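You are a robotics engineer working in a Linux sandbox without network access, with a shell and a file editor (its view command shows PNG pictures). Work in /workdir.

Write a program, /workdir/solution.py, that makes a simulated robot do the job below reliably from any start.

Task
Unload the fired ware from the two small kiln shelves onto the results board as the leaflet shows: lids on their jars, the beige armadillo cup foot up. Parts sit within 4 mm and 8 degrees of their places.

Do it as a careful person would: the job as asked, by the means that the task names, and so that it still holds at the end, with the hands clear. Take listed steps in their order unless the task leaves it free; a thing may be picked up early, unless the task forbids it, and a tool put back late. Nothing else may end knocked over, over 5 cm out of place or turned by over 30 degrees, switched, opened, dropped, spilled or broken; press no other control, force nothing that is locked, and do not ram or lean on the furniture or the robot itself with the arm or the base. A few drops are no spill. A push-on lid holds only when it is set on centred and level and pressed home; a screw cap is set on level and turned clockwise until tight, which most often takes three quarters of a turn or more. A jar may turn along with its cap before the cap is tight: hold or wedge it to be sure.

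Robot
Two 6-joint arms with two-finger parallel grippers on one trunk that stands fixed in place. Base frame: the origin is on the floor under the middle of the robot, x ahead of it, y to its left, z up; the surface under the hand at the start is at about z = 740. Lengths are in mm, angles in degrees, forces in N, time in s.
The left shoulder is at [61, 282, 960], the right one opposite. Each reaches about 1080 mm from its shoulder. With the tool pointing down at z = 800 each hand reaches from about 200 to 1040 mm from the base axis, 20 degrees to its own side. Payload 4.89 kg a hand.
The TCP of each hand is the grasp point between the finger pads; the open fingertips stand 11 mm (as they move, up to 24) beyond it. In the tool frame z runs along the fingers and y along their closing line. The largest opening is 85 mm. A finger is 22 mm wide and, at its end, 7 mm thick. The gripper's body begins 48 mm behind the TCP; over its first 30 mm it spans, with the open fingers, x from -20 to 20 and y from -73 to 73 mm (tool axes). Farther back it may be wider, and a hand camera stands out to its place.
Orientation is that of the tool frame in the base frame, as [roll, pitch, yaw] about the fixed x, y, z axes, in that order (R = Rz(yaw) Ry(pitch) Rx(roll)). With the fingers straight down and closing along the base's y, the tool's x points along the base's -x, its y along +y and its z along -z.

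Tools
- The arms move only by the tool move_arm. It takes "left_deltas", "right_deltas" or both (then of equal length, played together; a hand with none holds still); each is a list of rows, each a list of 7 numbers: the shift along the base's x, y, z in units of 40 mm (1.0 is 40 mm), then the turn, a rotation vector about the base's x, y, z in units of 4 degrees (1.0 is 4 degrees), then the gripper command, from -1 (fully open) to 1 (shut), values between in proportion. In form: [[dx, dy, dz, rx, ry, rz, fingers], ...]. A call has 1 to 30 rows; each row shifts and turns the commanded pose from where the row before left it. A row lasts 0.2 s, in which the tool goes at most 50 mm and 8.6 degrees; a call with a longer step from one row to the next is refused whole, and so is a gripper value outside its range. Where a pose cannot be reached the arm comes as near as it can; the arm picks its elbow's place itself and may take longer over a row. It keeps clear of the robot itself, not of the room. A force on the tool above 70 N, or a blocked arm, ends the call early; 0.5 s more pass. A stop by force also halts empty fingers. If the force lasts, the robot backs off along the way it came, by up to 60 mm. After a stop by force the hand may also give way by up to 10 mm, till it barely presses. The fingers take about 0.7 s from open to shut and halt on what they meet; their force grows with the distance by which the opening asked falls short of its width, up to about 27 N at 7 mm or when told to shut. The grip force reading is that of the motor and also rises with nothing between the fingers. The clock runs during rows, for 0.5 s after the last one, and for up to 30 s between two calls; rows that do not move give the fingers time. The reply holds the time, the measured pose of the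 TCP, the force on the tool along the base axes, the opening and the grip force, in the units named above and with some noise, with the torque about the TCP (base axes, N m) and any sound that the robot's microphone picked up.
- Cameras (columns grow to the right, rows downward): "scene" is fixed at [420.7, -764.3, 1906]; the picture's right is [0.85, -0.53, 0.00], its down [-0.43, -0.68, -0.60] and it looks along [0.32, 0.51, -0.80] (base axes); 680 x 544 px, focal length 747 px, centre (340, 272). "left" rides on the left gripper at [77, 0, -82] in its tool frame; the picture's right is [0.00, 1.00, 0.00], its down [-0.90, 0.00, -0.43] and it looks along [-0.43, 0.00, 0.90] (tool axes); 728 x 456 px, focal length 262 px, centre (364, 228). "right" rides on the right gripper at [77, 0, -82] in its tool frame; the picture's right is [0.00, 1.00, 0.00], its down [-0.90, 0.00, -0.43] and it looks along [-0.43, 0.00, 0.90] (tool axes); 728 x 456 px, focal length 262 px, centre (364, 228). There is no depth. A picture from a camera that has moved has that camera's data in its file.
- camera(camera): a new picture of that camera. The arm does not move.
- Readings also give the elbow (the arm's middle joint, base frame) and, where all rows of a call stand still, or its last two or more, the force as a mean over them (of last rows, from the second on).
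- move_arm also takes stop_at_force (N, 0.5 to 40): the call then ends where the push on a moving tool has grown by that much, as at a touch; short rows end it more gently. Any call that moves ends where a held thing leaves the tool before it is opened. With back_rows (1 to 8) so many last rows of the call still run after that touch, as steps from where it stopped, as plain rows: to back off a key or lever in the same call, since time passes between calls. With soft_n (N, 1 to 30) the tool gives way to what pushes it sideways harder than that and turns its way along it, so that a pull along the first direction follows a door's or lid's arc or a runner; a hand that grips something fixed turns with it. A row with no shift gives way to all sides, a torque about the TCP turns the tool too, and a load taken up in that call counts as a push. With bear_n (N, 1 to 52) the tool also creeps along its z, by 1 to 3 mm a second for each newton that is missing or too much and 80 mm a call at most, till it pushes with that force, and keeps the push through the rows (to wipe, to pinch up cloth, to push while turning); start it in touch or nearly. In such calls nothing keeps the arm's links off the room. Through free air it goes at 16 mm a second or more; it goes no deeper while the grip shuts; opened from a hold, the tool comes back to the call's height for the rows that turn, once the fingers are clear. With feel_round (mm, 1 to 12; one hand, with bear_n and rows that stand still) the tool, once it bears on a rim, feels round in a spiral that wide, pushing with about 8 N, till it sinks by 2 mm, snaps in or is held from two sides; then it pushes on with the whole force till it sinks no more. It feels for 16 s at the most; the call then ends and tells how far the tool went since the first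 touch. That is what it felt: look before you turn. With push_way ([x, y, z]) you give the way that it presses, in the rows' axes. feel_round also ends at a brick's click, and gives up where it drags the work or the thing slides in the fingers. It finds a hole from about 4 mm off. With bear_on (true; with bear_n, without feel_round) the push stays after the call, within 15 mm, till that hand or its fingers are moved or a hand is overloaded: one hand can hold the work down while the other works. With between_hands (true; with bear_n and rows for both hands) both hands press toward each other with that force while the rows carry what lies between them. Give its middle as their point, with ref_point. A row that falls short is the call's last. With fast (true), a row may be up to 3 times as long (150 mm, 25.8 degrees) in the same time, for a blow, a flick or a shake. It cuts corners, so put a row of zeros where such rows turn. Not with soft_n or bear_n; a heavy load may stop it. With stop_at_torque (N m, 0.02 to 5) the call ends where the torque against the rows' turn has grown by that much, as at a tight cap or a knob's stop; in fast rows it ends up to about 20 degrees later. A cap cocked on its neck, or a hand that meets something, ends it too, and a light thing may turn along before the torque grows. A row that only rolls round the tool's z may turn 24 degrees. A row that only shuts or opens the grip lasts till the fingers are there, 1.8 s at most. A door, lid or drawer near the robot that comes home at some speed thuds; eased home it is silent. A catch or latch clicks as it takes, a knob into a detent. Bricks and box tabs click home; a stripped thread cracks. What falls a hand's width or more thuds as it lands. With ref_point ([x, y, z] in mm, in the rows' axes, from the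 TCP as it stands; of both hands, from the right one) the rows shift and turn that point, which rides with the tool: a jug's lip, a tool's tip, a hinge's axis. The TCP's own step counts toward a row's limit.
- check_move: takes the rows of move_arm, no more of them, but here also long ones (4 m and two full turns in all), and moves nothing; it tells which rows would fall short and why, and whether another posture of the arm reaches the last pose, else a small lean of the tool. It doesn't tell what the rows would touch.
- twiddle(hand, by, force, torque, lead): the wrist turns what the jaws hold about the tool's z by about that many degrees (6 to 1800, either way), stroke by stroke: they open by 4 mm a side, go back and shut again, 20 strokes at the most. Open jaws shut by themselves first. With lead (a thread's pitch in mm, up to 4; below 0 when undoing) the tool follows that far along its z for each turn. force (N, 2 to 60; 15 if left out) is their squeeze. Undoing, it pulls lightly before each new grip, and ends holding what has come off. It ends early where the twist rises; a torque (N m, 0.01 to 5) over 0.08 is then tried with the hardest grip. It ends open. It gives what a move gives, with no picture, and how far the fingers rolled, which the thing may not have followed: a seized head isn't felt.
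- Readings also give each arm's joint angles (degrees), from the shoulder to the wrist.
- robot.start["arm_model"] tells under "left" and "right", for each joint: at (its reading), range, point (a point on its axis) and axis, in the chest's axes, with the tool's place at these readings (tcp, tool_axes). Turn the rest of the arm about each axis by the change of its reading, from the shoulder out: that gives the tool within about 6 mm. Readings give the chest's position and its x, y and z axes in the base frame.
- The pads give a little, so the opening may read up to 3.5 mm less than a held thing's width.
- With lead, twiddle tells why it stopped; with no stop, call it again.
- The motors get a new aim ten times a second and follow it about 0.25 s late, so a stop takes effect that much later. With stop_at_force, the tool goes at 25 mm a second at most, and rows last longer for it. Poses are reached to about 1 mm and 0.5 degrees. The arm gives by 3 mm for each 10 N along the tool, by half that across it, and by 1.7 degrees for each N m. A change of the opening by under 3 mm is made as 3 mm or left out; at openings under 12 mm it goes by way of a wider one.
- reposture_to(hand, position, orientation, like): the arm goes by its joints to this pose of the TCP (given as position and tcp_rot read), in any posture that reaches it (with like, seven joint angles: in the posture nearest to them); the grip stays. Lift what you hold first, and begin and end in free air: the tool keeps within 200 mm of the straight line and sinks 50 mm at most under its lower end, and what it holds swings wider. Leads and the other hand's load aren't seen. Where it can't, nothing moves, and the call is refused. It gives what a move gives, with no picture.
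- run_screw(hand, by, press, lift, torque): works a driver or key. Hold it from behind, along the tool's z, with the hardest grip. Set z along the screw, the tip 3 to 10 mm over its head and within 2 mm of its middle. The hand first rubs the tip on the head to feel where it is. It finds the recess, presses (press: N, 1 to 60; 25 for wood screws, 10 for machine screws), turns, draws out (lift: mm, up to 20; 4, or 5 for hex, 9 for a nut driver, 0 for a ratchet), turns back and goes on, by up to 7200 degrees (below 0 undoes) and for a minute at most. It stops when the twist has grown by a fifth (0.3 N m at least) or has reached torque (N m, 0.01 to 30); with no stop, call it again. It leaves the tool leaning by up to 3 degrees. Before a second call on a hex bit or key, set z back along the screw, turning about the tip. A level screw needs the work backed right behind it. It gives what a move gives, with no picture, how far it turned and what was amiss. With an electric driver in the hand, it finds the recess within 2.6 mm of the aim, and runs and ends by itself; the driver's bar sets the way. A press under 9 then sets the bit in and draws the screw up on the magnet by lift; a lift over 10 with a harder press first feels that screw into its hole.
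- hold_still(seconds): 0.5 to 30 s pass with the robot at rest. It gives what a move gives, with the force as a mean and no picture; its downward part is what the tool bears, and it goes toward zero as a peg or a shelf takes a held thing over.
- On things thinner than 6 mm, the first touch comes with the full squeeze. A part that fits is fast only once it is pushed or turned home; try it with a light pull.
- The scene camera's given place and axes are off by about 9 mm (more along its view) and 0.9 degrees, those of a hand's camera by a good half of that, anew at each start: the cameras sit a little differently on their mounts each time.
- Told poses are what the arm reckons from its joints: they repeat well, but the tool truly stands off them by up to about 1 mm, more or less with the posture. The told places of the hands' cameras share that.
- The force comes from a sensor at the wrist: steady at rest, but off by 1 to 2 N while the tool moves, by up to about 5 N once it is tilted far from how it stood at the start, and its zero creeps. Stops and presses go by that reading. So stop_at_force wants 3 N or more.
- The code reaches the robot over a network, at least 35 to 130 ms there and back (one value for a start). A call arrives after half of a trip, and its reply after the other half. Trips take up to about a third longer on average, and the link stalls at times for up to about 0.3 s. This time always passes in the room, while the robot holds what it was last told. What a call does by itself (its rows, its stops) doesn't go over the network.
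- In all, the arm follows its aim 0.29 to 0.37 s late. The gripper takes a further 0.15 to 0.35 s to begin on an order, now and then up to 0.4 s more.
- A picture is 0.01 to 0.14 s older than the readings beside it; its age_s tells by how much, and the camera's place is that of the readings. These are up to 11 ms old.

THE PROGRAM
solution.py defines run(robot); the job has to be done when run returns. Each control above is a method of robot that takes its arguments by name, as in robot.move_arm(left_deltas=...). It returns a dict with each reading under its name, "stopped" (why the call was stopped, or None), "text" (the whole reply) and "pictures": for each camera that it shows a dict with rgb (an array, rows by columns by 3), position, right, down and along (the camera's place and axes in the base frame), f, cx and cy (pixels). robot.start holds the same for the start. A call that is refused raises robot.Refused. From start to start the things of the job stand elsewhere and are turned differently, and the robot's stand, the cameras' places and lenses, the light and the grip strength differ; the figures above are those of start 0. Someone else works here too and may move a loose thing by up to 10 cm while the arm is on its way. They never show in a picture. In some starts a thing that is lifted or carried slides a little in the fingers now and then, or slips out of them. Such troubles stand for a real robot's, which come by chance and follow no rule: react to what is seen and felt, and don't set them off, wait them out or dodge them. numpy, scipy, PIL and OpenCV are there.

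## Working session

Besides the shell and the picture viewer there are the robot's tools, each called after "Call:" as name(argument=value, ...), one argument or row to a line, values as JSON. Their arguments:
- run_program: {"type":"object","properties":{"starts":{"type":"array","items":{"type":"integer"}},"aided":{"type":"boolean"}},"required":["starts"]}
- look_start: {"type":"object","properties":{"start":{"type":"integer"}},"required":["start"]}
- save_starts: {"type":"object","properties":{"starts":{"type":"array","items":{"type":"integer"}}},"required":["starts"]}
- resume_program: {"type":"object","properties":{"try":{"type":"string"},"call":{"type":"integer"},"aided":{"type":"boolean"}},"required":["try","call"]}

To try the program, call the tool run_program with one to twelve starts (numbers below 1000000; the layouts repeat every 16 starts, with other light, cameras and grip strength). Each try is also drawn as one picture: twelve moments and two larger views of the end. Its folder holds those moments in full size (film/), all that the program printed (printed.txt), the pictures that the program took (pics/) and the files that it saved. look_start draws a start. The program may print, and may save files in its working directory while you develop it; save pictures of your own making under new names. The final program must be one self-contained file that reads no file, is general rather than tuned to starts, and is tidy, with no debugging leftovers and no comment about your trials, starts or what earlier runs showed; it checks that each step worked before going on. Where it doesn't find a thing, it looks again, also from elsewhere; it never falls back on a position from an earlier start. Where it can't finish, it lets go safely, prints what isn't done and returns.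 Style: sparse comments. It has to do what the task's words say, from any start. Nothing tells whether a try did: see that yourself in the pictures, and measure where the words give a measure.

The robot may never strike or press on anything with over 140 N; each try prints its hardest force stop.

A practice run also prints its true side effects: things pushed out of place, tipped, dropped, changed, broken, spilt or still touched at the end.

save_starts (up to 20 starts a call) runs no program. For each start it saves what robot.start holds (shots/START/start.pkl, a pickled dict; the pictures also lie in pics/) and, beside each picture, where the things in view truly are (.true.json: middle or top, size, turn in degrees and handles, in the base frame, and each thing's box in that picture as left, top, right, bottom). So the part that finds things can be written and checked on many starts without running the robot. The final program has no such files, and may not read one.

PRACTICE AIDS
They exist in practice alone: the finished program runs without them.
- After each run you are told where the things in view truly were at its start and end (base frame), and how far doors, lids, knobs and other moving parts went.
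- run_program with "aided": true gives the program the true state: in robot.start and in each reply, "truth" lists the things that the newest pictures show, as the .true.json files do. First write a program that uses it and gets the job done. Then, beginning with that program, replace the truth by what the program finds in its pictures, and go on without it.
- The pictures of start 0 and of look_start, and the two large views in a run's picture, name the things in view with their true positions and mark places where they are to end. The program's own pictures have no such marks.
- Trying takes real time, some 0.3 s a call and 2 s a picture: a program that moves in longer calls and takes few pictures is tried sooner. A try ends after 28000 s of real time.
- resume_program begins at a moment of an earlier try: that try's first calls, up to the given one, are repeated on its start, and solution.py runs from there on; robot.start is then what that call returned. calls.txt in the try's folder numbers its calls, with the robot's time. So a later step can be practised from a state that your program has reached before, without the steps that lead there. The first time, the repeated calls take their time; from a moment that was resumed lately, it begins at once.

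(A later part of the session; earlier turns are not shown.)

```bash
cd /workdir && ls && wc -l src/* && cat dev/build.sh && cat src/10_base.py src/05_note.py src/20_shapes.py
```

```text
dev
pics
runs
shots
solution.py
src
start0
tmp
    7 src/05_note.py
   91 src/10_base.py
  187 src/20_shapes.py
  168 src/30_view.py
  116 src/35_find.py
  117 src/40_arm.py
  265 src/50_scene.py
  118 src/60_plan.py
  477 src/70_job.py
 1546 total
#!/bin/bash
cd /workdir; cat src/10_base.py src/05_note.py $(ls src/*.py | grep -v -e 05_ -e 10_) "$@" dev/rec.py > solution.py; python3 -c "import ast;ast.parse(open('solution.py').read())"; python3 -m pyflakes solution.py 2>/dev/null; wc -l solution.py
"""Unloads two kiln shelves onto the results board in the order of the leaflet.

Lengths are in mm and angles in degrees. A pose is a pair (position, axes) in the base frame.
"""
from collections import namedtuple
from functools import lru_cache

import cv2
import numpy as np
from scipy.spatial import ConvexHull, cKDTree
from scipy.spatial.transform import Rotation

UP = np.array([0.0, 0.0, 1.0])
SIDE = {"left": 1, "right": -1}
OTHER = {"left": "right", "right": "left"}


class Trouble(Exception):
    """A step did not work out."""


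class Slip(Trouble):
    """A held part has left the fingers."""


def turn(vector):
    return Rotation.from_rotvec(np.radians(vector)).as_matrix()


def turn_of(axes):
    return np.degrees(Rotation.from_matrix(axes).as_rotvec())


def yawed(angle):
    c, s = np.cos(np.radians(angle)), np.sin(np.radians(angle))
    return np.array([[c, -s, 0], [s, c, 0], [0, 0, 1]])


def yaw_of(axes):
    return np.degrees(np.arctan2(axes[1, 0], axes[0, 0]))


def wrap(angle):
    return (angle + 180) % 360 - 180


def norm(vectors):
    return np.linalg.norm(vectors, axis=-1)


def angle_between(a, b):
    return np.degrees(np.arctan2(norm(np.cross(a, b)), a @ b))


def swing(a, b):
    """The shortest turn that takes direction a to direction b."""
    axis = np.cross(a, b)
    return axis / (norm(axis) + 1e-12) * angle_between(a, b)


def compose(a, b):
    return a[0] + (a[1] @ b[0][..., None])[..., 0], a[1] @ b[1]


def inverse(pose):
    return -pose[1].T @ pose[0], pose[1].T


def shifted(pose, by):
    return pose[0] + by, pose[1]


def apply(pose, points):
    return points @ np.swapaxes(pose[1], -1, -2) + (pose[0] if pose[0].ndim == 1 else pose[0][:, None])


def stacked(poses):
    return tuple(np.array(column) for column in zip(*poses))


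def one_of(poses, index):
    return poses[0][index], poses[1][index]


def attitude(heading, lean):
    """Tool axes that point down and lean toward the heading, with the camera on the upper side."""
    return yawed(heading) @ turn([0, -lean, 0]) @ np.diag([1.0, -1.0, -1.0])


def grid(*axes):
    return np.stack(np.meshgrid(*axes, indexing="ij"), -1).reshape(-1, len(axes))


NOTES = []


def note(*a):
    NOTES.append(" ".join(str(np.round(x, 1) if isinstance(x, np.ndarray) else x) for x in a))


# The pads meet a shape at this height and width, go up to `depth` past it and stay between `low` and `high`.
Grip = namedtuple("Grip", "height width depth low high cost", defaults=[0])


class Shape:
    """An outline of (radius, height) pairs swept round an axis, or round a small rectangle."""

    def __init__(self, outline, creases, glaze, grips, core=(0, 0), extras=()):
        self.outline = np.array(outline, float)
        self.creases, self.glaze, self.grips = creases, glaze, grips
        self.core = np.array(core, float)
        self.extras = np.array(extras, float).reshape(-1, 3)
        self.radius, self.height = self.outline.max(0)
        self.extent = self.radius + norm(self.core)
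        self.middle = UP * self.height / 2
        step = np.roll(self.outline, -1, 0) - self.outline
        self.normals = np.c_[step[:, 1], -step[:, 0]] / (norm(step)[:, None] + 1e-9)
        angles = np.radians(np.arange(0, 360, 7.5) + 3.75)
        outward = np.c_[np.cos(angles), np.sin(angles)]
        centres = np.sign(outward) * self.core
        if self.core.any():
            stations = []
            for k in range(0, 48, 3):
                if k % 12 == 0:
                    count = int(norm(centres[k] - centres[k - 1]) / 2.5)
                    side = np.round(outward[k])
                    stations += [(c, side) for c in np.linspace(centres[k - 1], centres[k], count)]
                stations.append((centres[k + 1], outward[k + 1]))
            centres, outward = np.array(stations).transpose(1, 0, 2)
        self.centres, self.outward = centres, outward
        self.skin = self.sweep(self.outline)
        radii = self.outline[:, :1]
        self.spaced = (radii > 0) & (np.arange(len(centres)) % np.where(radii + norm(self.core) < 12, 2, 1) == 0)
        dense = [np.linspace(a, a + b, int(norm(b) / 2) + 2)[:-1] for a, b in zip(self.outline, step)]
        self.cloud = np.vstack([self.sweep(np.vstack(dense)).reshape(-1, 3), self.extras])
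        self.hull = np.vstack([self.skin[:, ::2].reshape(-1, 3), self.extras])
        both = [np.round((self.outline * [s, 1] + [40, 5]) * 4).astype(np.int32) for s in (1, -1)]
        solid = np.zeros((400, 320), np.uint8)
        for half in both:
            cv2.fillPoly(solid, [half], 1)
        self.solid = cv2.erode(solid, np.ones((3, 3), np.uint8))[:, 160:] > 0

    def sweep(self, outline):
        flat = self.centres[None] + outline[:, 0, None, None] * self.outward[None]
        return np.dstack([flat, np.broadcast_to(outline[:, 1, None], flat.shape[:2])])

    def fallen(self):
        """The poses in which it may lie on a flat top after a fall."""
        if self.core.any():
            ways = [(turn([angle, 0, 0]), -(self.hull @ turn([angle, 0, 0])[2]).min()) for angle in (90, -90, 125, -125)]
        else:
            section = np.vstack([self.outline, self.outline * [-1, 1]])
            hull, ways = ConvexHull(section), []
            for ends, (r, z, offset) in zip(section[hull.simplices], hull.equations):
                along = (ends - self.middle[1:]) @ [-z, r]
                if r > -0.01 and z > -0.99 and np.ptp(along) > 8 and along.min() < 3 and along.max() > -3:
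                    ways.append((turn([0, np.degrees(np.arctan2(r, -z)), 0]), -offset))
        return [(UP * height - yawed(a) @ axes @ self.middle * [1, 1, 0], yawed(a) @ axes) for axes, height in ways
                for a in range(0, 360 if abs(axes[2, 2]) < 0.99 else 1, 15)]

    def radial(self, points):
        return norm(np.maximum(abs(points[..., :2]) - self.core, 0))

    def in_sight(self, points, eye):
        ray = (eye - points) / norm(eye - points)[:, None]
        probe = points[:, None] + ray[:, None] * np.arange(2, 2 * self.extent + self.height, 1.5)[:, None]
        r = np.minimum(self.radial(probe) * 4 + 0.5, 159).astype(int)
        z = np.clip((probe[..., 2] + 5) * 4 + 0.5, 0, 399).astype(int)
        return ~self.solid[z, r].any(1)

    def edges(self, eye):
        """Points and tangents of the outline and the creases that show from the eye."""
        ahead = ((eye[:2] - self.centres) * self.outward).sum(1)
        r, z = self.outline.T[:, :, None]
        facing = self.normals[:, :1] * (ahead - r) + self.normals[:, 1:] * (eye[2] - z)
        front = facing > 0
        before = np.roll(front, 1, 0)
        shown = front != before
        shown[self.creases] = (front | before)[self.creases]
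        shown &= self.spaced
        points = [self.skin[shown]]
        along = np.c_[-self.outward[:, 1], self.outward[:, 0], np.zeros(len(ahead))]
        tangents = [along[np.nonzero(shown)[1]]]
        for j, k in zip(*np.nonzero(front[:-1] != np.roll(front, -1, 1)[:-1])):
            after = (k + 1) % len(ahead)
            share = facing[j, k] / (facing[j, k] - facing[j, after])
            low, high = self.skin[j:j + 2, k] * (1 - share) + self.skin[j:j + 2, after] * share
            count = round(norm(high - low) / 3)
            if count and self.normals[j, 0] > 0:
                points.append(low + (high - low) * (np.arange(count)[:, None] + 0.5) / count)
                tangents.append(np.tile((high - low) / norm(high - low), (count, 1)))
        points, tangents = np.vstack(points), np.vstack(tangents)
        seen = self.in_sight(points, eye)
        return points[seen], tangents[seen]

    def glazed(self, eye):
        """Points of the coloured surface that show from the eye."""
        rows = np.array(self.glaze)
        points = self.sweep((self.outline[rows] + self.outline[rows + 1]) / 2)[:, ::2]
        lean = self.normals[rows]
        normals = np.dstack([lean[:, 0, None, None] * self.outward[None, ::2],
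                             np.broadcast_to(lean[:, 1, None], points.shape[:2])])
        points = points[((eye - points) * normals).sum(2) > 0.15 * norm(eye - points)]
        return points[self.in_sight(points, eye)]


JAR = Shape([(0, 0), (21.8, 0), (24.4, 5.1), (26, 12), (27.5, 25), (27, 38), (27, 48.2), (27.1, 54), (24.9, 55.1),
             (22.8, 55), (22.3, 53), (23, 25), (20, 6), (0, 6)], [7, 9], [3, 4, 10, 11, 12],
            [Grip(38, 54.2, 10, 11, 52)])
LID = Shape([(15.3, 0), (20.6, 0), (20.2, 7.6), (27.4, 7.4), (27.8, 12.3), (26.5, 14.4), (19.7, 18.3), (11.4, 20.3),
             (6.7, 21.3), (7.7, 23.9), (10.7, 27.7), (9.8, 30.1), (7.5, 31.5), (0, 31.5), (0, 9), (16.5, 9)],
            [0, 1], [3, 4, 5, 6, 7, 12, 14], [Grip(27.7, 21, 5, 23, 0), Grip(10, 55.4, 6, 2, 31, 6)])
VASE = Shape([(0, 0), (15.4, 0), (20.3, 7), (22.6, 20), (23.1, 30), (21.2, 45), (17, 60), (14.3, 70), (16.7, 80),
              (15.2, 81.3), (12.2, 81.3), (10.7, 70), (18, 30), (14, 6), (0, 6)], [8], [2, 3, 4, 5, 6, 7, 9],
             [Grip(70, 32.7, 7.5, 11, 0)])
CUP = Shape([(0, 2), (9, 2), (9.7, 0), (12, 0), (14.7, 4.1), (24.3, 10.2), (25.3, 15), (26.4, 25.1), (25.5, 34.9),
             (22.6, 42.5), (22, 44.3), (18.7, 43.8), (17, 41.1), (22, 25), (18, 11), (0, 9)],
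            [2, 5, 11], [5, 6, 7, 8, 9, 10], [Grip(25, 57.6, 10, 11, 33.5)],
            extras=[yawed(a) @ [29, 0, z] for a in range(0, 360, 6) for z in (18, 25, 32)])
RING = Shape([(8.4, 2.1), (10.3, 0), (15.1, 0), (17.7, 2.3), (17.9, 12.8), (15.5, 15), (10.2, 15), (8.3, 13.2)],
             [1, 6], [1, 2, 3, 4, 5], [Grip(8.5, 35.6, 6, 3, 12)])
PACK = Shape([(0, 0), (1, 0), (3, 1), (4, 3), (4, 16), (3, 18), (1, 19), (0, 19)], [], [3, 4, 5],
             [Grip(15, 25, 6, 10.5, 0), Grip(14, 65, 8, 9.5, 40, 8)], core=(28.5, 8.5),
             extras=[(-27, 4, 20), (-23, 3.6, 35), (-19, 4, 55), (-7, 0, 20), (-4, 0, 32), (5, 0, 42), (12, 0, 37),
                     (14, -4, 20), (22, -5, 33), (32, -4, 24)])


class Plate:
    """Something flat, known by the circles and rectangles on its face."""

    middle = np.zeros(3)

    def __init__(self, circles, rectangles, slope=0):
        points, tangents = [], []
        for u, v, z, radius in circles:
            angles = np.linspace(0, 2 * np.pi, int(8 + 1.2 * radius), endpoint=False)
            outward = np.c_[np.cos(angles), np.sin(angles), 0 * angles]
            points.append([u, v, z] + radius * outward)
            tangents.append(np.cross(UP, outward))
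        for u, v, half_u, half_v in rectangles:
            corners = [u, v, 0] + np.array([(-1, -1, 0), (1, -1, 0), (1, 1, 0), (-1, 1, 0)]) * [half_u, half_v, 0]
            for a, b in zip(corners, np.roll(corners, -1, 0)):
                points.append(np.linspace(a, b, int(6 + norm(b - a) / 9))[1:-1])
                tangents.append(np.tile((b - a) / norm(b - a), (len(points[-1]), 1)))
        self.points, self.tangents = (np.vstack(rows) @ turn([-slope, 0, 0]) for rows in (points, tangents))
        self.half = np.array(rectangles[0][2:], float)

    def edges(self, eye):
        return self.points, self.tangents


TABLE_TOP, BOARD_TOP, SHELF_TOP, RECESS_DEPTH = 740.0, 762.0, 765.0, 8.0
RECESSES = [(-160, 72, 21.9), (-80, 72, 27.1), (0, 72, 27.1), (80, 72, 27.1), (160, 72, 21.9),
            (-120, -6, 22.95), (-40, -6, 22.95), (40, -6, 22.95), (120, -6, 29.3)]
PEGS = [(u, -78) for u in (-165, -107, -49, 9)]
PEG_HEIGHT, PEG_RADIUS = 24.0, 7.0
SLOT = (125, -78, 34.6, 14.6)
BOARD = Plate([(u, v, 0, r) for u, v, r in RECESSES] + [(u, v, PEG_HEIGHT, 4.45) for u, v in PEGS],
              [(0, 0, 200, 113), SLOT])
SHELF = Plate([], [(0, 0, 102, 152)])
LEAFLET = Plate([], [(0, 148.5, 210, 148.5)], 60)
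LEAFLET_CLOUD = grid(np.arange(-212, 213, 2.0), np.arange(-4, 300, 3.0), [0]) @ turn([-60, 0, 0])

# In the leaflet's order: name, shape, tint (see View.tint) and place on the board (across, along, height).
WARE = [
    ("blue jar", JAR, (-0.11, -0.38, -1.5), (-80, 72, -RECESS_DEPTH)),
    ("black jar", JAR, (0.06, 0.12, -1.95), (0, 72, -RECESS_DEPTH)),
    ("amber jar", JAR, (0.23, 0.72, -1.5), (80, 72, -RECESS_DEPTH)),
    ("blue lid", LID, (-0.17, -0.46, -0.9), "blue jar"),
    ("black lid", LID, (0.06, 0.12, -1.25), "black jar"),
    ("amber lid", LID, (0.19, 0.71, -0.7), "amber jar"),
    ("white vase", VASE, (0.07, 0.17, -0.25), (-160, 72, -RECESS_DEPTH)),
    ("teal vase", VASE, (-0.27, -0.17, -0.6), (160, 72, -RECESS_DEPTH)),
    ("green cup", CUP, (-0.16, 0.13, -0.7), (-120, -6, -RECESS_DEPTH)),
    ("rust cup", CUP, (0.28, 0.44, -1.0), (-40, -6, -RECESS_DEPTH)),
    ("red cup", CUP, (0.31, 0.28, -0.8), (40, -6, -RECESS_DEPTH)),
    ("beige cup", CUP, (0.06, 0.24, -0.35), (120, -6, CUP.height - RECESS_DEPTH)),
    ("cream ring", RING, (0.04, 0.13, 0.0), (*PEGS[0], 0)),
    ("yellow ring", RING, (0.13, 0.57, -0.35), (*PEGS[1], 0)),
    ("orange ring", RING, (0.37, 0.64, -0.75), (*PEGS[2], 0)),
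    ("dark ring", RING, (0.27, 0.37, -1.35), (*PEGS[3], 0)),
    ("cone pack", PACK, (0.18, 0.36, -0.65), (*SLOT[:2], -RECESS_DEPTH)),
]
FOOT_UP = ["beige cup"]
LID_SEAT, SKIRT_RADIUS = 47.5, 20.6
```

```bash
cd /workdir && cat src/30_view.py src/35_find.py
```

```text
CAMERA_LEAN = 25.44
CAMERA = (np.array([77.0, 0.0, -82.0]), turn([0, -CAMERA_LEAN, 0]) @ yawed(90))
TINT_AXES = np.array([[1, -1, 0], [1, 1, -2], [1, 1, 1]]) / [[2 ** 0.5], [6 ** 0.5], [3]]
BOARD_COLOUR = np.array([0.74, 0.57, 0.39])


def tip_length(width):
    return np.sqrt(57.5 ** 2 - (width / 2 - 5.5) ** 2) - 33


def gripper_blocks(width):
    """Convex blocks of the gripper in the tool frame, each with four corners at either end."""
    y, z = width / 2, tip_length(width)
    knuckle = np.interp(width, [0, 85], [50, 69])
    spans = [((11, y, y + 7.5, z), (11, y, y + 14, z - 9)),
             ((11, y, y + 14, z - 9), (11, y, y + 16, z - 37)),
             ((13, y, y + 16, z - 37), (19, y, y + 32, z - 46)),
             ((19, y, y + 32, z - 46), (19, 6, knuckle, -78))]
    blocks = []
    for side in (1, -1):
        for ends in spans:
            blocks.append([[(sx * x, side * b, h) for sx in (-1, 1) for b in (inner, outer)]
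                           for x, inner, outer, h in ends])
    blocks.append([[(sx * x, sy * b, h) for sx in (-1, 1) for sy in (-1, 1)]
                   for x, b, h in ((30, 18, -62), (37, 30, -80))])
    return np.array(blocks, float)


@lru_cache(None)
def gripper_cloud(width):
    """Points on the gripper, its camera and the wrist behind it, in the tool frame."""
    camera = [[(x, y, z) for x in (40, 108) for y in (-32, 32)] for z in (-62, -120)]
    clouds = [[(42 * np.cos(a), 42 * np.sin(a), z) for a in np.arange(20) * np.pi / 10 for z in range(-200, -79, 12)]]
    for block in [*gripper_blocks(width), np.array(camera, float)]:
        corners = block.reshape(2, 2, 2, 3)
        spacing = 4 if block[..., 2].max() > -5 else 8
        sizes = [norm(np.diff(corners, axis=k)).max() for k in range(3)]
        shares = grid(*[np.linspace(0, 1, int(size / spacing) + 2) for size in sizes])
        weights = [np.c_[1 - share, share] for share in shares[(shares % 1 == 0).any(1)].T]
        clouds.append(np.einsum("ni,nj,nk,ijkd->nd", *weights, corners))
    return np.vstack(clouds)


class View:
    """A picture from a hand's camera, placed by the hand's pose and the camera's mount."""

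    def __init__(self, picture, tool, mount, width, white=np.full(3, 200.0)):
        self.tool, self.width, self.white = tool, width, white
        self.focal = picture["f"]
        self.centre = np.array([picture["cx"], picture["cy"]]) - 0.5
        self.rgb = cv2.GaussianBlur(picture["rgb"].astype(np.float32), (0, 0), 0.7)
        self.tone = 16 * np.sqrt(self.rgb + 4)
        dx, dy = (cv2.Sobel(self.tone, cv2.CV_32F, a, 1 - a, scale=0.125) for a in (1, 0))
        xx, yy, xy = ((a * b).sum(2) for a, b in ((dx, dx), (dy, dy), (dx, dy)))
        tensor = cv2.GaussianBlur(np.dstack([xx - yy, 2 * xy, xx + yy]), (0, 0), 0.6)
        self.grains = {0.0: tensor[..., :2] / (tensor[..., 2:] + 30)}
        self.mount_at(mount)

    def mount_at(self, mount):
        self.eye, self.axes = compose(self.tool, mount)
        self.free = np.ones(self.rgb.shape[:2], np.uint8)
        for block in gripper_blocks(self.width):
            self.cover(self.free, apply(self.tool, block.reshape(-1, 3)), 5)

    def project(self, points):
        local = (points - self.eye) @ self.axes
        return local[..., :2] / np.maximum(local[..., 2:], 1) * self.focal + self.centre

    def cover(self, mask, points, margin):
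        hull = cv2.convexHull(np.clip(self.project(points), -3000, 3000).round().astype(np.int32))
        cv2.fillConvexPoly(mask, hull, 0)
        cv2.polylines(mask, [hull], True, 0, 2 * margin)

    @staticmethod
    def sample(image, pixels, how=cv2.INTER_LINEAR):
        flat = pixels.reshape(-1, 2).astype(np.float32)
        rows = np.pad(flat, ((0, 512 - len(flat) % 512), (0, 0))).reshape(-1, 512, 2)
        values = cv2.remap(image, rows, None, how).reshape(rows.size // 2, -1)[:len(flat)]
        return values.reshape(pixels.shape[:-1] + image.shape[2:])

    def open_at(self, pixels, mask):
        inside = (abs(pixels - self.centre) < self.centre - 4).all(-1)
        return inside & (self.sample(mask, pixels, cv2.INTER_NEAREST) > 0)

    def colours(self, points, mask):
        pixels = self.project(points)
        return self.sample(self.rgb, pixels)[self.open_at(pixels, mask)]

    def tints(self, points, mask):
        """Red against green, yellow against blue, and brightness, as logarithms of the share of white."""
        return np.log(self.colours(points, mask) / self.white + 0.04) @ TINT_AXES.T

    def trace(self, points, tangents):
        """Pixels of edge points, and the edges' normals there."""
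        pixels = self.project(points)
        along = self.project(points + 0.1 * tangents) - pixels
        along /= norm(along)[..., None] + 1e-9
        return pixels, along[..., ::-1] * [1, -1]

    def agreement(self, pixels, normals, blur):
        """From -1 to 1: how far the picture has an edge of that direction at each pixel."""
        x, y = normals[..., 0], normals[..., 1]
        if blur not in self.grains:
            self.grains[blur] = cv2.GaussianBlur(self.grains[0.0], (0, 0), blur)
        grain = self.sample(self.grains[blur], pixels)
        return grain[..., 0] * (x * x - y * y) + grain[..., 1] * 2 * x * y

    def snap(self, points, tangents, reach, mask):
        """For edge points: whether they show, their misses in pixels, and the misses' slopes by position."""
        pixels, normals = self.trace(points, tangents)
        steps = np.arange(-reach - 0.5, reach + 0.6, 0.25)
        line = pixels[:, None] + normals[:, None] * steps[:, None]
        along = (normals[:, ::-1] * [-1, 1])[:, None]
        tone = sum(self.sample(self.tone, line + k * along) for k in (-1, 0, 1)) / 3
        rise = norm(tone[:, 4:] - tone[:, :-4])
        peak = np.zeros(rise.shape, bool)
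        peak[:, 1:-1] = (rise[:, 1:-1] >= rise[:, :-2]) & (rise[:, 1:-1] > rise[:, 2:]) & (rise[:, 1:-1] > 3.5)
        best = (peak * np.sqrt(rise) * np.exp(-(steps[2:-2] / reach) ** 2)).argmax(1)
        good = peak.any(1) & self.open_at(pixels, mask)
        local = (points - self.eye) @ self.axes
        slope = np.c_[normals, -(normals * local[:, :2]).sum(1) / local[:, 2]] * self.focal / local[:, 2:]
        return good, steps[2:-2][best], slope @ self.axes.T


def edges_at(shape, pose, view):
    points, tangents = shape.edges(apply(inverse(pose), view.eye))
    return apply(pose, points), tangents @ pose[1].T


def misses_at(shape, pose, view, mask, reach):
    points, tangents = edges_at(shape, pose, view)
    good, misses, slopes = view.snap(points, tangents, reach, mask)
    return points[good], misses[good], slopes[good]


def motion_slopes(points, slopes, about):
    return np.c_[slopes, np.radians(np.cross(points - about, slopes))]


def moved(pose, step, about):
    axes = turn(step[3:])
    return about + axes @ (pose[0] - about) + step[:3], axes @ pose[1]


def robust_step(rows, misses, scale, spread, drift):
    """A least-squares step that discounts stray edges and keeps the total drift within its spread."""
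    step = np.zeros(len(spread))
    for _ in range(4):
        weights = 1 / (1 + ((misses - rows @ step) / scale) ** 2) / scale ** 2 / 4
        step = np.linalg.solve((rows.T * weights) @ rows + np.diag(spread ** -2.0),
                               (rows.T * weights) @ misses - drift / spread ** 2)
    return step


def fit(shape, pose, sights, spread, reaches=(3, 2, 1.5, 1.5), frame=np.eye(3)):
    """Refines a pose against (view, mask) pairs; spread is its freedom along and about the frame's axes."""
    drift, spread = np.zeros(6), np.array(spread, float)
    into = np.kron(np.eye(2), frame)
    for reach in reaches:
        about = apply(pose, shape.middle)
        found = [misses_at(shape, pose, view, mask, reach) for view, mask in sights]
        points, misses, slopes = (np.concatenate(column) for column in zip(*found))
        step = robust_step(motion_slopes(points, slopes, about) @ into, misses, reach / 3, spread, drift)
        drift += step
        pose = moved(pose, into @ step, about)
    return pose


def scan(shape, pose, sights, offsets=np.zeros((1, 3)), blur=0.0):
    """How well the edges in (view, mask) pairs agree with the shape, at the pose shifted by each offset."""
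    agreed, shown, total = 0, 0, 1
    for view, mask in sights:
        points, tangents = edges_at(shape, pose, view)
        every = 1 + len(points) * (len(offsets) > 1) // 110
        points, tangents = points[::every], tangents[::every]
        pixels = view.project(points + offsets[:, None])
        free = view.open_at(pixels, mask)
        agreed += (view.agreement(pixels, view.trace(points, tangents)[1], blur) * free).sum(1)
        shown += free.sum(1)
        total += len(points)
    return agreed / np.maximum(shown, 0.4 * total)


def share_shown(shape, pose, view, mask):
    return view.open_at(view.project(edges_at(shape, pose, view)[0]), mask).mean()


def fit_freely(shape, pose, sights):
    """The best pose near this one, at any height and tilt."""
    offsets = grid(*[np.arange(-9, 10, 3)] * 3)
    for size in (20, 10):
        options = [moved(pose, np.r_[0, 0, 0, size * axis], apply(pose, shape.middle))
                   for axis in np.vstack([np.zeros(3), np.eye(3), -np.eye(3)])]
        scores = np.array([scan(shape, option, sights, offsets, 1.5) for option in options])
        option, offset = np.unravel_index(scores.argmax(), scores.shape)
        pose = fit(shape, shifted(options[option], offsets[offset]), sights, [4, 4, 4, 8, 8, 8], (5, 3, 2, 2))
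    return pose


def find_plate(plate, sights, centre, span, yaws):
    """The best level pose of a plate within the span round a centre, and its score."""
    offsets = grid(*[np.arange(-span, span + 1, 6)] * 2, [0])
    scores = np.array([scan(plate, (centre, yawed(yaw)), sights, offsets, 2.5) for yaw in yaws])
    found = []
    for k in np.argsort(-scores.max(1))[:4]:
        pose = centre + offsets[scores[k].argmax()], yawed(yaws[k])
        pose = fit(plate, pose, sights, [10, 10, 4, 1e-3, 1e-3, 4], (6, 4, 3, 2, 1.5))
        found.append((scan(plate, pose, sights)[0], pose))
    return max(found, key=lambda pair: pair[0])


def calibrate(board, views):
    """Fits the board's pose and the cameras' mounts together to views of the board, listed by hand."""
    spread = np.array([20, 20, 0.03, 0.01, 0.01, 5] + [4, 4, 6, 0.5, 0.5, 0.5] * len(views))
    board = np.r_[board[0][:2], BOARD_TOP], board[1]
    drift, mounts = np.zeros(len(spread)), dict.fromkeys(views, CAMERA)
    for reach in (14, 10, 7, 5, 3, 2, 1.5, 1.5):
        rows, misses = [], []
        for k, hand in enumerate(views):
            for view in views[hand]:
                points, miss, slopes = misses_at(BOARD, board, view, view.free, reach)
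                row = np.zeros((len(miss), len(spread)))
                row[:, :6] = motion_slopes(points, slopes, board[0])
                row[:, 6 * k + 6:6 * k + 12] = -motion_slopes(points, slopes, view.eye) @ np.kron(np.eye(2), view.axes)
                rows.append(row)
                misses.append(miss)
        step = robust_step(np.vstack(rows), np.concatenate(misses), reach / 3, spread, drift)
        drift += step
        board = moved(board, step[:6], board[0])
        for hand, change in zip(views, step[6:].reshape(-1, 6)):
            mounts[hand] = compose(mounts[hand], (change[:3], turn(change[3:])))
            for view in views[hand]:
                view.mount_at(mounts[hand])
    return board, mounts


class Likeness:
    """The edges of a held part as the hand's camera saw them when it was taken."""

    def __init__(self, shape, pose, view, height):
        self.middle = UP * height
        self.play, self.slack = (5, 8) if shape is LID else (1, min(32, shape.height))
        points, tangents = self.settled(view, *edges_at(shape, pose, view))
        if shape is not LID and len(points):
            skin = apply(pose, shape.cloud[shape.in_sight(shape.cloud, apply(inverse(pose), view.eye))])
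            skin = skin[cKDTree(view.project(points)).query(view.project(skin))[0] > 5]
            grain = view.sample(view.grains[0.0], view.project(skin))
            angle = np.arctan2(grain[:, 1], grain[:, 0]) / 2
            marks, ways = self.settled(view, skin, np.c_[-np.sin(angle), np.cos(angle), 0 * angle] @ view.axes.T)
            some = np.linspace(0, len(marks) - 1, min(len(marks), len(points))).astype(int)
            points, tangents = np.vstack([points, marks[some]]), np.vstack([tangents, ways[some]])
        self.points, self.tangents = apply(inverse(pose), points), tangents @ pose[1]

    @staticmethod
    def settled(view, points, tangents):
        """Those points that lie near a clear edge, moved onto it."""
        good, misses, slopes = view.snap(points, tangents, 3, view.free)
        points = points + slopes * (misses / norm(slopes) ** 2)[:, None]
        good &= view.agreement(*view.trace(points, tangents), 0.0) > 0.6
        return points[good], tangents[good]

    def edges(self, eye):
        return self.points, self.tangents

    def follow(self, pose, view):
        """The part's pose after it may have slid or swung between the pads, and how well the view shows it."""
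        sights, axes, pivot = [(view, view.free)], view.tool[1], apply(pose, self.middle)
        offsets = grid(np.arange(-18, 19, 1.5), [0], np.arange(-12, 31, 1.5)) @ axes.T
        offsets = offsets[norm(offsets) <= self.slack]
        starts = []
        for angle in range(-24, 25, 3):
            swung = moved(pose, np.r_[0, 0, 0, axes[:, 1] * angle], pivot)
            scores = scan(self, swung, sights, offsets, 1.5) - 0.003 * norm(offsets) - 0.01 * abs(angle) / self.play
            starts.append((scores.max(), shifted(swung, offsets[scores.argmax()])))
        starts = [pose] + [start for _, start in sorted(starts, key=lambda start: -start[0])[:3]]
        spread = [self.slack / 8, 0.3, self.slack / 8, self.play, self.play, 0.5]
        poses = [pose] + [fit(self, start, sights, spread, (5, 4, 3, 2, 1.5), axes) for start in starts]
        scores = np.array([scan(self, option, sights)[0] for option in poses])
        doubts = [0.02 * angle_between(option[1][:, 2], pose[1][:, 2]) / self.play
                  + 0.004 * norm(apply(option, self.middle) - pivot) + 0.02 * (option is not pose) for option in poses]
        best = (scores - doubts).argmax()
        return poses[best], scores[best]
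```

```bash
cd /workdir && cat src/40_arm.py src/50_scene.py
```

```text
STILL = [0.0] * 6


def posture(hand, tool):
    """For tool poses: the arm's stretch, the wrist's roll and bend, and the middles of the wrist's housings."""
    position, axes = tool
    base = np.array([60, 420 * SIDE[hand], 960])
    wrist = position - 242 * axes[..., 2]
    out = wrist - base
    heading = np.arctan2(out[..., 1], out[..., 0]) + SIDE[hand] * np.arcsin(133.3 / np.maximum(norm(out[..., :2]), 134))
    across = np.stack([-np.sin(heading), np.cos(heading), 0 * heading], -1)
    link = np.cross(axes[..., 2], across)
    bend = norm(link)
    link /= bend[..., None] + 1e-9
    knuckle = wrist - 100 * link
    forearm = knuckle + SIDE[hand] * 133.3 * across
    roll = np.degrees(np.arctan2(-(axes[..., 1] * link).sum(-1), -(axes[..., 0] * link).sum(-1)))
    return norm(forearm - base), roll, bend, np.stack([wrist, knuckle, forearm], -2)


def between(hand, start, end, shares):
    """Poses on the straight way between two, rolling the way round that keeps the wrist inside its range."""
    lean = swing(start[1][:, 2], end[1][:, 2])
    twist = yaw_of((turn(lean) @ start[1]).T @ end[1])

    def along(part):
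        axes = turn(np.outer(part, lean)) @ start[1] @ turn(np.outer(part, UP * twist))
        return start[0] + np.outer(part, end[0] - start[0]), axes

    rolls = posture(hand, along(np.linspace(0, 1, 24)))[1]
    twist += 360 * round((np.unwrap(rolls, period=360)[-1] - rolls[-1]) / 360)
    return along(shares), np.hypot(norm(lean), twist)


def viewpoint(point, heading, lean, distance):
    """The tool pose from which the camera has the point clear above the fingers."""
    axes = attitude(heading, lean)
    sight = CAMERA[1] @ turn([16, 0, 0]) @ UP
    return point - axes @ (CAMERA[0] + distance * sight), axes


class Arm:
    """One arm with its gripper and camera. Both arms share the newest readings."""

    def __init__(self, robot, hand, readings):
        self.robot, self.hand, self.readings = robot, hand, readings
        self.side = SIDE[hand]
        self.mount, self.white = CAMERA, np.full(3, 200.0)
        self.aim, self.opening = self.tool, 85.0
        self.rest = np.array([620.0, 400 * self.side, 1020]), attitude(25 * self.side, 20)

    def read(self, name):
        return np.array(self.readings[f"{self.hand}_{name}"], float)

    @property
    def tool(self):
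        return self.read("position"), Rotation.from_euler("xyz", self.read("tcp_rot"), degrees=True).as_matrix()

    @property
    def width(self):
        return float(self.read("gripper_width"))

    def look(self):
        picture = self.robot.camera(camera=self.hand)["pictures"][self.hand]
        return View(picture, self.tool, self.mount, self.width, self.white)

    def play(self, rows, **options):
        """Plays rows of shifts and turns; tells why they were stopped, if they were."""
        fingers = float(np.clip(1 - self.opening / 42.5, -1, 1))
        for k in range(0, len(rows), 30):
            deltas = [[float(value) for value in row] + [fingers] for row in rows[k:k + 30]]
            try:
                self.readings.update(self.robot.move_arm(**{self.hand + "_deltas": deltas}, **options))
            except self.robot.Refused as refusal:
                raise Trouble(f"a move was refused ({refusal})") from None
            for row in np.array(deltas):
                self.aim = self.aim[0] + 40 * row[:3], turn(4 * row[3:6]) @ self.aim[1]
            miss = np.r_[self.tool[0] - self.aim[0], turn_of(self.tool[1] @ self.aim[1].T)]
            self.aim = moved(self.aim, miss * (1 if self.readings["stopped"] or norm(miss) > 2 else 0.3), self.aim[0])
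            if "left the tool" in (self.readings["stopped"] or ""):
                raise Slip("it has slipped")
            if self.readings["stopped"]:
                return self.readings["stopped"]
        return None

    def rows_through(self, poses, step):
        rows = []
        for start, end in zip((self.aim, *poses), poses):
            angle = between(self.hand, start, end, [1.0])[1]
            count = int(np.ceil(max(norm(end[0] - start[0]) / step, angle / 8.2, 1e-3)))
            if norm(end[0] - start[0]) + angle < 1:
                shares = np.array([0, 1.0])
            else:
                shares = np.r_[0, np.arange(count) + 0.5, count] / count
            positions, axes = between(self.hand, start, end, shares)[0]
            turns = turn_of(axes[1:] @ axes[:-1].transpose(0, 2, 1))
            rows += np.c_[np.diff(positions, axis=0) / 40, turns / 4].tolist() + [STILL]
        return rows

    def go(self, *poses, step=45):
        stopped = self.play(self.rows_through(poses, step))
        position, axes = self.tool
        if stopped or norm(position - poses[-1][0]) > 4 or norm(turn_of(axes @ poses[-1][1].T)) > 3:
            raise Trouble(f"the {self.hand} hand did not arrive ({stopped or 'it fell short'})")

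    def feel(self, *poses, force):
        """Goes slowly through the poses; tells whether it met something on the way."""
        return bool(self.play(self.rows_through(poses, 5)[:-1], stop_at_force=force))

    def rise(self, height, step=20):
        self.go(shifted(self.aim, UP * height), step=step)

    def set_fingers(self, opening):
        self.opening = opening
        self.play([STILL] * 3)


FOUND = 0.45
CONE_TINT = np.array([0.04, 0.15, -0.2])
CONE_POINTS = np.vstack([np.linspace(PACK.extras[k], PACK.extras[k + 1], 5) for k in (0, 1, 3, 4, 5, 7, 8)])


def level(pose):
    return abs(pose[1][2, 2]) > 0.9995


def freedom(shape, pose):
    """How far a resting part may be from a pose that is known roughly."""
    if not level(pose):
        return [4, 4, 1.5, 4, 4, 6]
    return [4, 4, 0.05, 0.05, 0.05, 6 if shape is PACK else 0.05]


def cones_first(pose, sights):
    """Of the pack's two ways round, the one in which its pale cones show where they should."""
    def paleness(way):
        tints = np.vstack([view.tints(apply(way, CONE_POINTS), mask) for view, mask in sights])
        return np.exp(-0.5 * norm((tints - CONE_TINT) / [0.05, 0.07, 0.3]) ** 2).sum()

    ways = [pose, (pose[0], pose[1] @ yawed(180))]
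    note("paleness", [(round(yaw_of(way[1])), round(paleness(way), 1)) for way in ways])
    return max(ways, key=paleness)


class Part:
    """A piece of ware. It rests somewhere, is held by an arm, or is lost and has no pose."""

    def __init__(self, name, shape, tint, place):
        self.name, self.shape, self.tint, self.place = name, shape, np.array(tint), place
        self.rests = self.arm = self.grip = self.likeness = self.last_pose = None
        self.missing, self.tries, self.ruled_out = False, 0, []

    @property
    def pose(self):
        return self.rests if self.arm is None else compose(self.arm.tool, self.grip)

    @property
    def middle(self):
        return apply(self.pose, self.shape.middle)

    def rest_at(self, pose):
        self.rests, self.arm, self.grip, self.missing = pose, None, None, False

    def lose(self):
        self.last_pose = self.pose
        self.rest_at(None)

    def hold_in(self, arm, height):
        """The pads have closed on the part at this height and have centred it between them."""
        grip = compose(inverse(arm.tool), self.pose)
        self.arm, self.grip, self.rests = arm, shifted(grip, -apply(grip, UP * height) * [0, 1, 0]), None

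    def strangeness(self, pose, sights, shade):
        """How unlike this part's colour the pictures are at the pose, in standard deviations."""
        tints = np.vstack([view.tints(apply(pose, self.shape.glazed(apply(inverse(pose), view.eye))), mask)
                           for view, mask in sights])
        if len(tints) < 5:
            return 3.0
        miss, depth = np.median(tints, 0) - self.tint, norm(self.tint[:2])
        hue = self.tint[:2] / depth
        spread = np.array([0.05 + 0.2 * depth, 0.035, max(shade, 0.5 * (self.shape is JAR))])
        return norm(np.array([miss[:2] @ hue, miss[0] * hue[1] - miss[1] * hue[0], miss[2]]) / spread)

    def match(self, pose, sights, shade=0.25):
        """How well the pictures show this part at the pose, by its edges and its colour."""
        penalty = np.interp(self.strangeness(pose, sights, shade), [0, 1.5, 7], [0, 0.03, 0.45])
        return scan(self.shape, pose, sights)[0] - penalty


class Relief:
    """The heights of everything on the table, grown by several margins."""

    CORNER, CELL, SIZE = np.array([300.0, -900.0]), 2.0, (500, 900)
    MARGINS = (2, 4, 6, 10, 14)

    def __init__(self, plates, clouds):
        ground = np.full(self.SIZE, TABLE_TOP, np.float32)
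        for half, pose, top in plates:
            corners = apply(pose, np.array([(-1, -1, 0), (1, -1, 0), (1, 1, 0), (-1, 1, 0)]) * np.r_[half, 0])
            cv2.fillConvexPoly(ground, np.column_stack(self.cells(corners)[::-1]).astype(np.int32), top)
        ware = np.zeros(self.SIZE, np.float32)
        for cloud in clouds:
            np.maximum.at(ware, self.cells(cloud), cloud[:, 2])
        self.layers = []
        for margin in self.MARGINS:
            disc = cv2.getStructuringElement(cv2.MORPH_ELLIPSE, (margin + 1,) * 2)
            self.layers.append(np.maximum(cv2.dilate(ground, disc) + 2, cv2.dilate(ware, disc) + margin))

    @classmethod
    def cells(cls, points):
        index = np.clip((points[..., :2] - cls.CORNER) / cls.CELL + 0.5, 0, np.array(cls.SIZE) - 1).astype(int)
        return index[..., 0], index[..., 1]

    def lifts(self, clouds):
        """For each margin, how far each cloud of points has to rise to keep it."""
        cells = np.ravel_multi_index(self.cells(clouds), self.SIZE)
        return np.array([(layer.take(cells) - clouds[..., 2]).max(-1) for layer in self.layers])


class Scene:
    """What is known about the board, the shelves and the ware."""

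    def __init__(self):
        self.board, self.leaflet, self.shelves = None, None, {}
        self.parts = {entry[0]: Part(*entry) for entry in WARE}

    def resting(self):
        return [part for part in self.parts.values() if part.rests is not None]

    def held(self):
        return [part for part in self.parts.values() if part.arm is not None]

    def lost(self):
        return [part for part in self.parts.values() if part.pose is None]

    def plates(self):
        return [(BOARD.half, self.board, BOARD_TOP)] + [(SHELF.half + 3, pose, SHELF_TOP)
                                                        for pose in self.shelves.values()]

    def relief(self, *without):
        peg = np.array([yawed(a) @ [r, 0, PEG_HEIGHT] for a in range(0, 360, 20) for r in (0, 3.5, PEG_RADIUS)])
        clouds = [apply(self.leaflet, LEAFLET_CLOUD)] + [apply(self.board, peg + [u, v, 0]) for u, v in PEGS]
        clouds += [apply(part.pose, part.shape.cloud) for part in self.resting() if part not in without]
        return Relief(self.plates(), clouds)

    def ground(self, points):
        heights = np.full(len(points), TABLE_TOP)
        for half, pose, top in self.plates():
            heights[(abs(apply(inverse(pose), points)[:, :2]) < half).all(1)] = top
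        return heights

    def goal(self, part):
        if part.shape is LID:
            return self.parts[part.place].pose[0] + UP * LID_SEAT, self.board[1]
        return compose(self.board, (np.array(part.place, float), turn([180 * (part.name in FOOT_UP), 0, 0])))

    def in_place(self, part):
        if part.rests is None or (part.shape is LID and not self.in_place(self.parts[part.place])):
            return False
        goal = self.goal(part)
        turned = max(angle_between(part.pose[1][:, k], goal[1][:, k]) for k in ((0, 2) if part.shape is PACK else (2,)))
        return norm(part.middle - apply(goal, part.shape.middle)) < 3.5 and turned < 6

    def blocked(self, part):
        """Whether a stray part lies on this one's place."""
        outline = cKDTree(apply(self.goal(part), part.shape.cloud)[:, :2])
        return any(outline.query(apply(other.pose, other.shape.hull)[:, :2])[0].min() < 4
                   for other in self.resting() if other is not part and not self.in_place(other))

    def covered(self, part):
        return any(lid.place == part.name and self.in_place(lid) for lid in self.resting())

    def sight(self, view, part=None):
        """The view with the mask of its pixels in which no other part stands in front of this one."""
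        mask = view.free.copy()
        depth = np.inf if part is None else norm(part.middle - view.eye)
        for other in self.parts.values():
            if other is not part and other.pose is not None and norm(other.middle - view.eye) < depth:
                if (other.middle - view.eye) @ view.axes[:, 2] > 45:
                    view.cover(mask, apply(other.pose, other.shape.hull), 3)
        return view, mask

    def move_board(self, pose):
        """Takes a new pose of the board; what stands on it goes along."""
        pose = np.r_[pose[0][:2], BOARD_TOP], yawed(yaw_of(pose[1]))
        for part in self.resting():
            on_board = compose(inverse(self.board), part.pose)
            if (abs(on_board[0][:2]) < BOARD.half).all():
                part.rests = compose(pose, on_board)
        self.board = pose

    def follow_board(self, view):
        """Refines the board's pose; tells whether the view agrees with it."""
        sight = self.sight(view)
        shown = share_shown(BOARD, self.board, *sight)
        if shown < 0.1:
            return True
        pose = fit(BOARD, self.board, [sight], [1.5, 1.5, 0.01, 0.001, 0.001, 0.3], (4, 2.5, 1.5))
        score = scan(BOARD, pose, [sight])[0] * max(1, 0.4 / shown)
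        note("board %.2f shown %.2f" % (score, shown), pose[0] - self.board[0])
        if score > 0.4:
            self.move_board(pose)
        return score > 0.4

    def refit(self, part, view, span, spread=None):
        """The pose of a resting part within the span round the one known, and how well the view shows it there."""
        sights = [self.sight(view, part)]
        offsets = grid(*[np.arange(-span, span + 1, 2)] * 2, [0])
        scores = scan(part.shape, part.pose, sights, offsets, 1.0) - 0.004 * norm(offsets)
        pose = fit(part.shape, shifted(part.pose, offsets[scores.argmax()]), sights,
                   spread or freedom(part.shape, part.pose), (6, 4, 3, 3))
        return pose, part.match(pose, sights, shade=0.8)

    def check_others(self, view, but=None):
        """Counts as lost those parts that the view should show clearly and does not."""
        for part in self.resting():
            near = norm(part.middle - view.eye) < 380 and view.eye[2] - part.middle[2] > 80
            if near and part is not but and not self.covered(part):
                shown = share_shown(part.shape, part.pose, *self.sight(view, part))
                if shown > 0.6:
                    score = self.refit(part, view, 4)[1]
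                    note("weak", part.name, "%.2f shown %.2f" % (score, shown)) if score < 0.4 else None
                    if score < 0.22:
                        part.lose()

    def peaks(self, shape, rests, spots, sights, blur):
        """The ten poses of a shape, at the spots on the ground, that the pictures show best."""
        blocks = np.unique(spots[:, :2] // (30 + 30 * blur), axis=0, return_inverse=True)[1].ravel()
        peaks, best = [], []
        for block in range(blocks.max() + 1):
            here = spots[blocks == block]
            centre = here.mean(0)
            for rest in rests:
                scores = scan(shape, shifted(rest, centre), sights, here - centre, blur)
                peaks.append((scores.max(), shifted(rest, here[scores.argmax()])))
        for _, pose in sorted(peaks, key=lambda peak: -peak[0]):
            if len(best) < 10 and all(norm(pose[0] - other[0]) + norm(turn_of(pose[1] @ other[1].T)) / 2 > 12
                                      for other in best):
                best.append(pose)
        return best

    def candidates(self, shape, spots, sights, fallen):
        """Poses in which the pictures may show a shape, each with a doubt about it."""
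        rests = [(np.zeros(3), yawed(a)) for a in range(0, 180 if shape is PACK else 1, 10)]
        poses = [fit(shape, pose, sights, freedom(shape, pose)) for pose in self.peaks(shape, rests, spots, sights, 1.0)]
        result = [(pose, 0.0) for pose in poses]
        if fallen:
            some = spots[((spots[:, :2] - spots[0, :2]).round() % 6 == 0).all(1)]
            for pose in poses[:4] + self.peaks(shape, shape.fallen(), some, sights, 2.0):
                pose = fit_freely(shape, pose, sights)
                skin = apply(pose, shape.hull)
                above = (skin[:, 2] - self.ground(skin)).min()
                if shape is RING and pose[1][:, 2] @ [-0.3, 0, 1] < 0:
                    pose = compose(pose, (UP * RING.height, turn([180, 0, 0])))
                result.append((pose, 0.08 + 0.01 * max(0, abs(above) - 9)))
        return result

    def expected(self, part, sights):
        """Poses at which a lost part is likely to be, each with a doubt below zero."""
        poses = [] if part.last_pose is None or part.last_pose[0][2] > SHELF_TOP + 50 else [part.last_pose]
        if part.shape is not LID or self.parts[part.place].rests is not None:
            poses.append(self.goal(part))
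        return [(fit(part.shape, pose, sights, freedom(part.shape, pose)), -0.1) for pose in poses]

    def hunt(self, spots, views, fallen=False):
        """Looks for the lost parts among the spots on the ground: standing, and if asked in any other way."""
        spots = np.c_[spots[:, :2], self.ground(spots)]
        for least, anyhow in [(0.7 if fallen else 0.6, False), (FOUND, fallen)]:
            sights = [self.sight(view) for view in views]
            poses = {shape: self.candidates(shape, spots, sights, anyhow)
                     for shape in dict.fromkeys(part.shape for part in self.lost())}
            found = [(part.match(pose, sights, 0.25 + 0.25 * fallen) - doubt, part, pose) for part in self.lost()
                     for pose, doubt in poses[part.shape] + (self.expected(part, sights) if fallen else [])]
            for score, part, pose in sorted(found, key=lambda entry: -entry[0]):
                middle = apply(pose, part.shape.middle)
                taken = [other.middle for other in self.resting() if other.name != part.place] + part.ruled_out
                free = all(norm(middle - other) > 25 for other in taken)
                note("   hunt", part.name, "%.2f" % score, middle, pose[1][:, 2]) if score > 0.35 and free and part.pose is None else None
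                if score > least and part.pose is None and free:
                    part.rest_at(cones_first(pose, sights) if part.shape is PACK and pose[1][2, 2] > 0.9 else pose)
```

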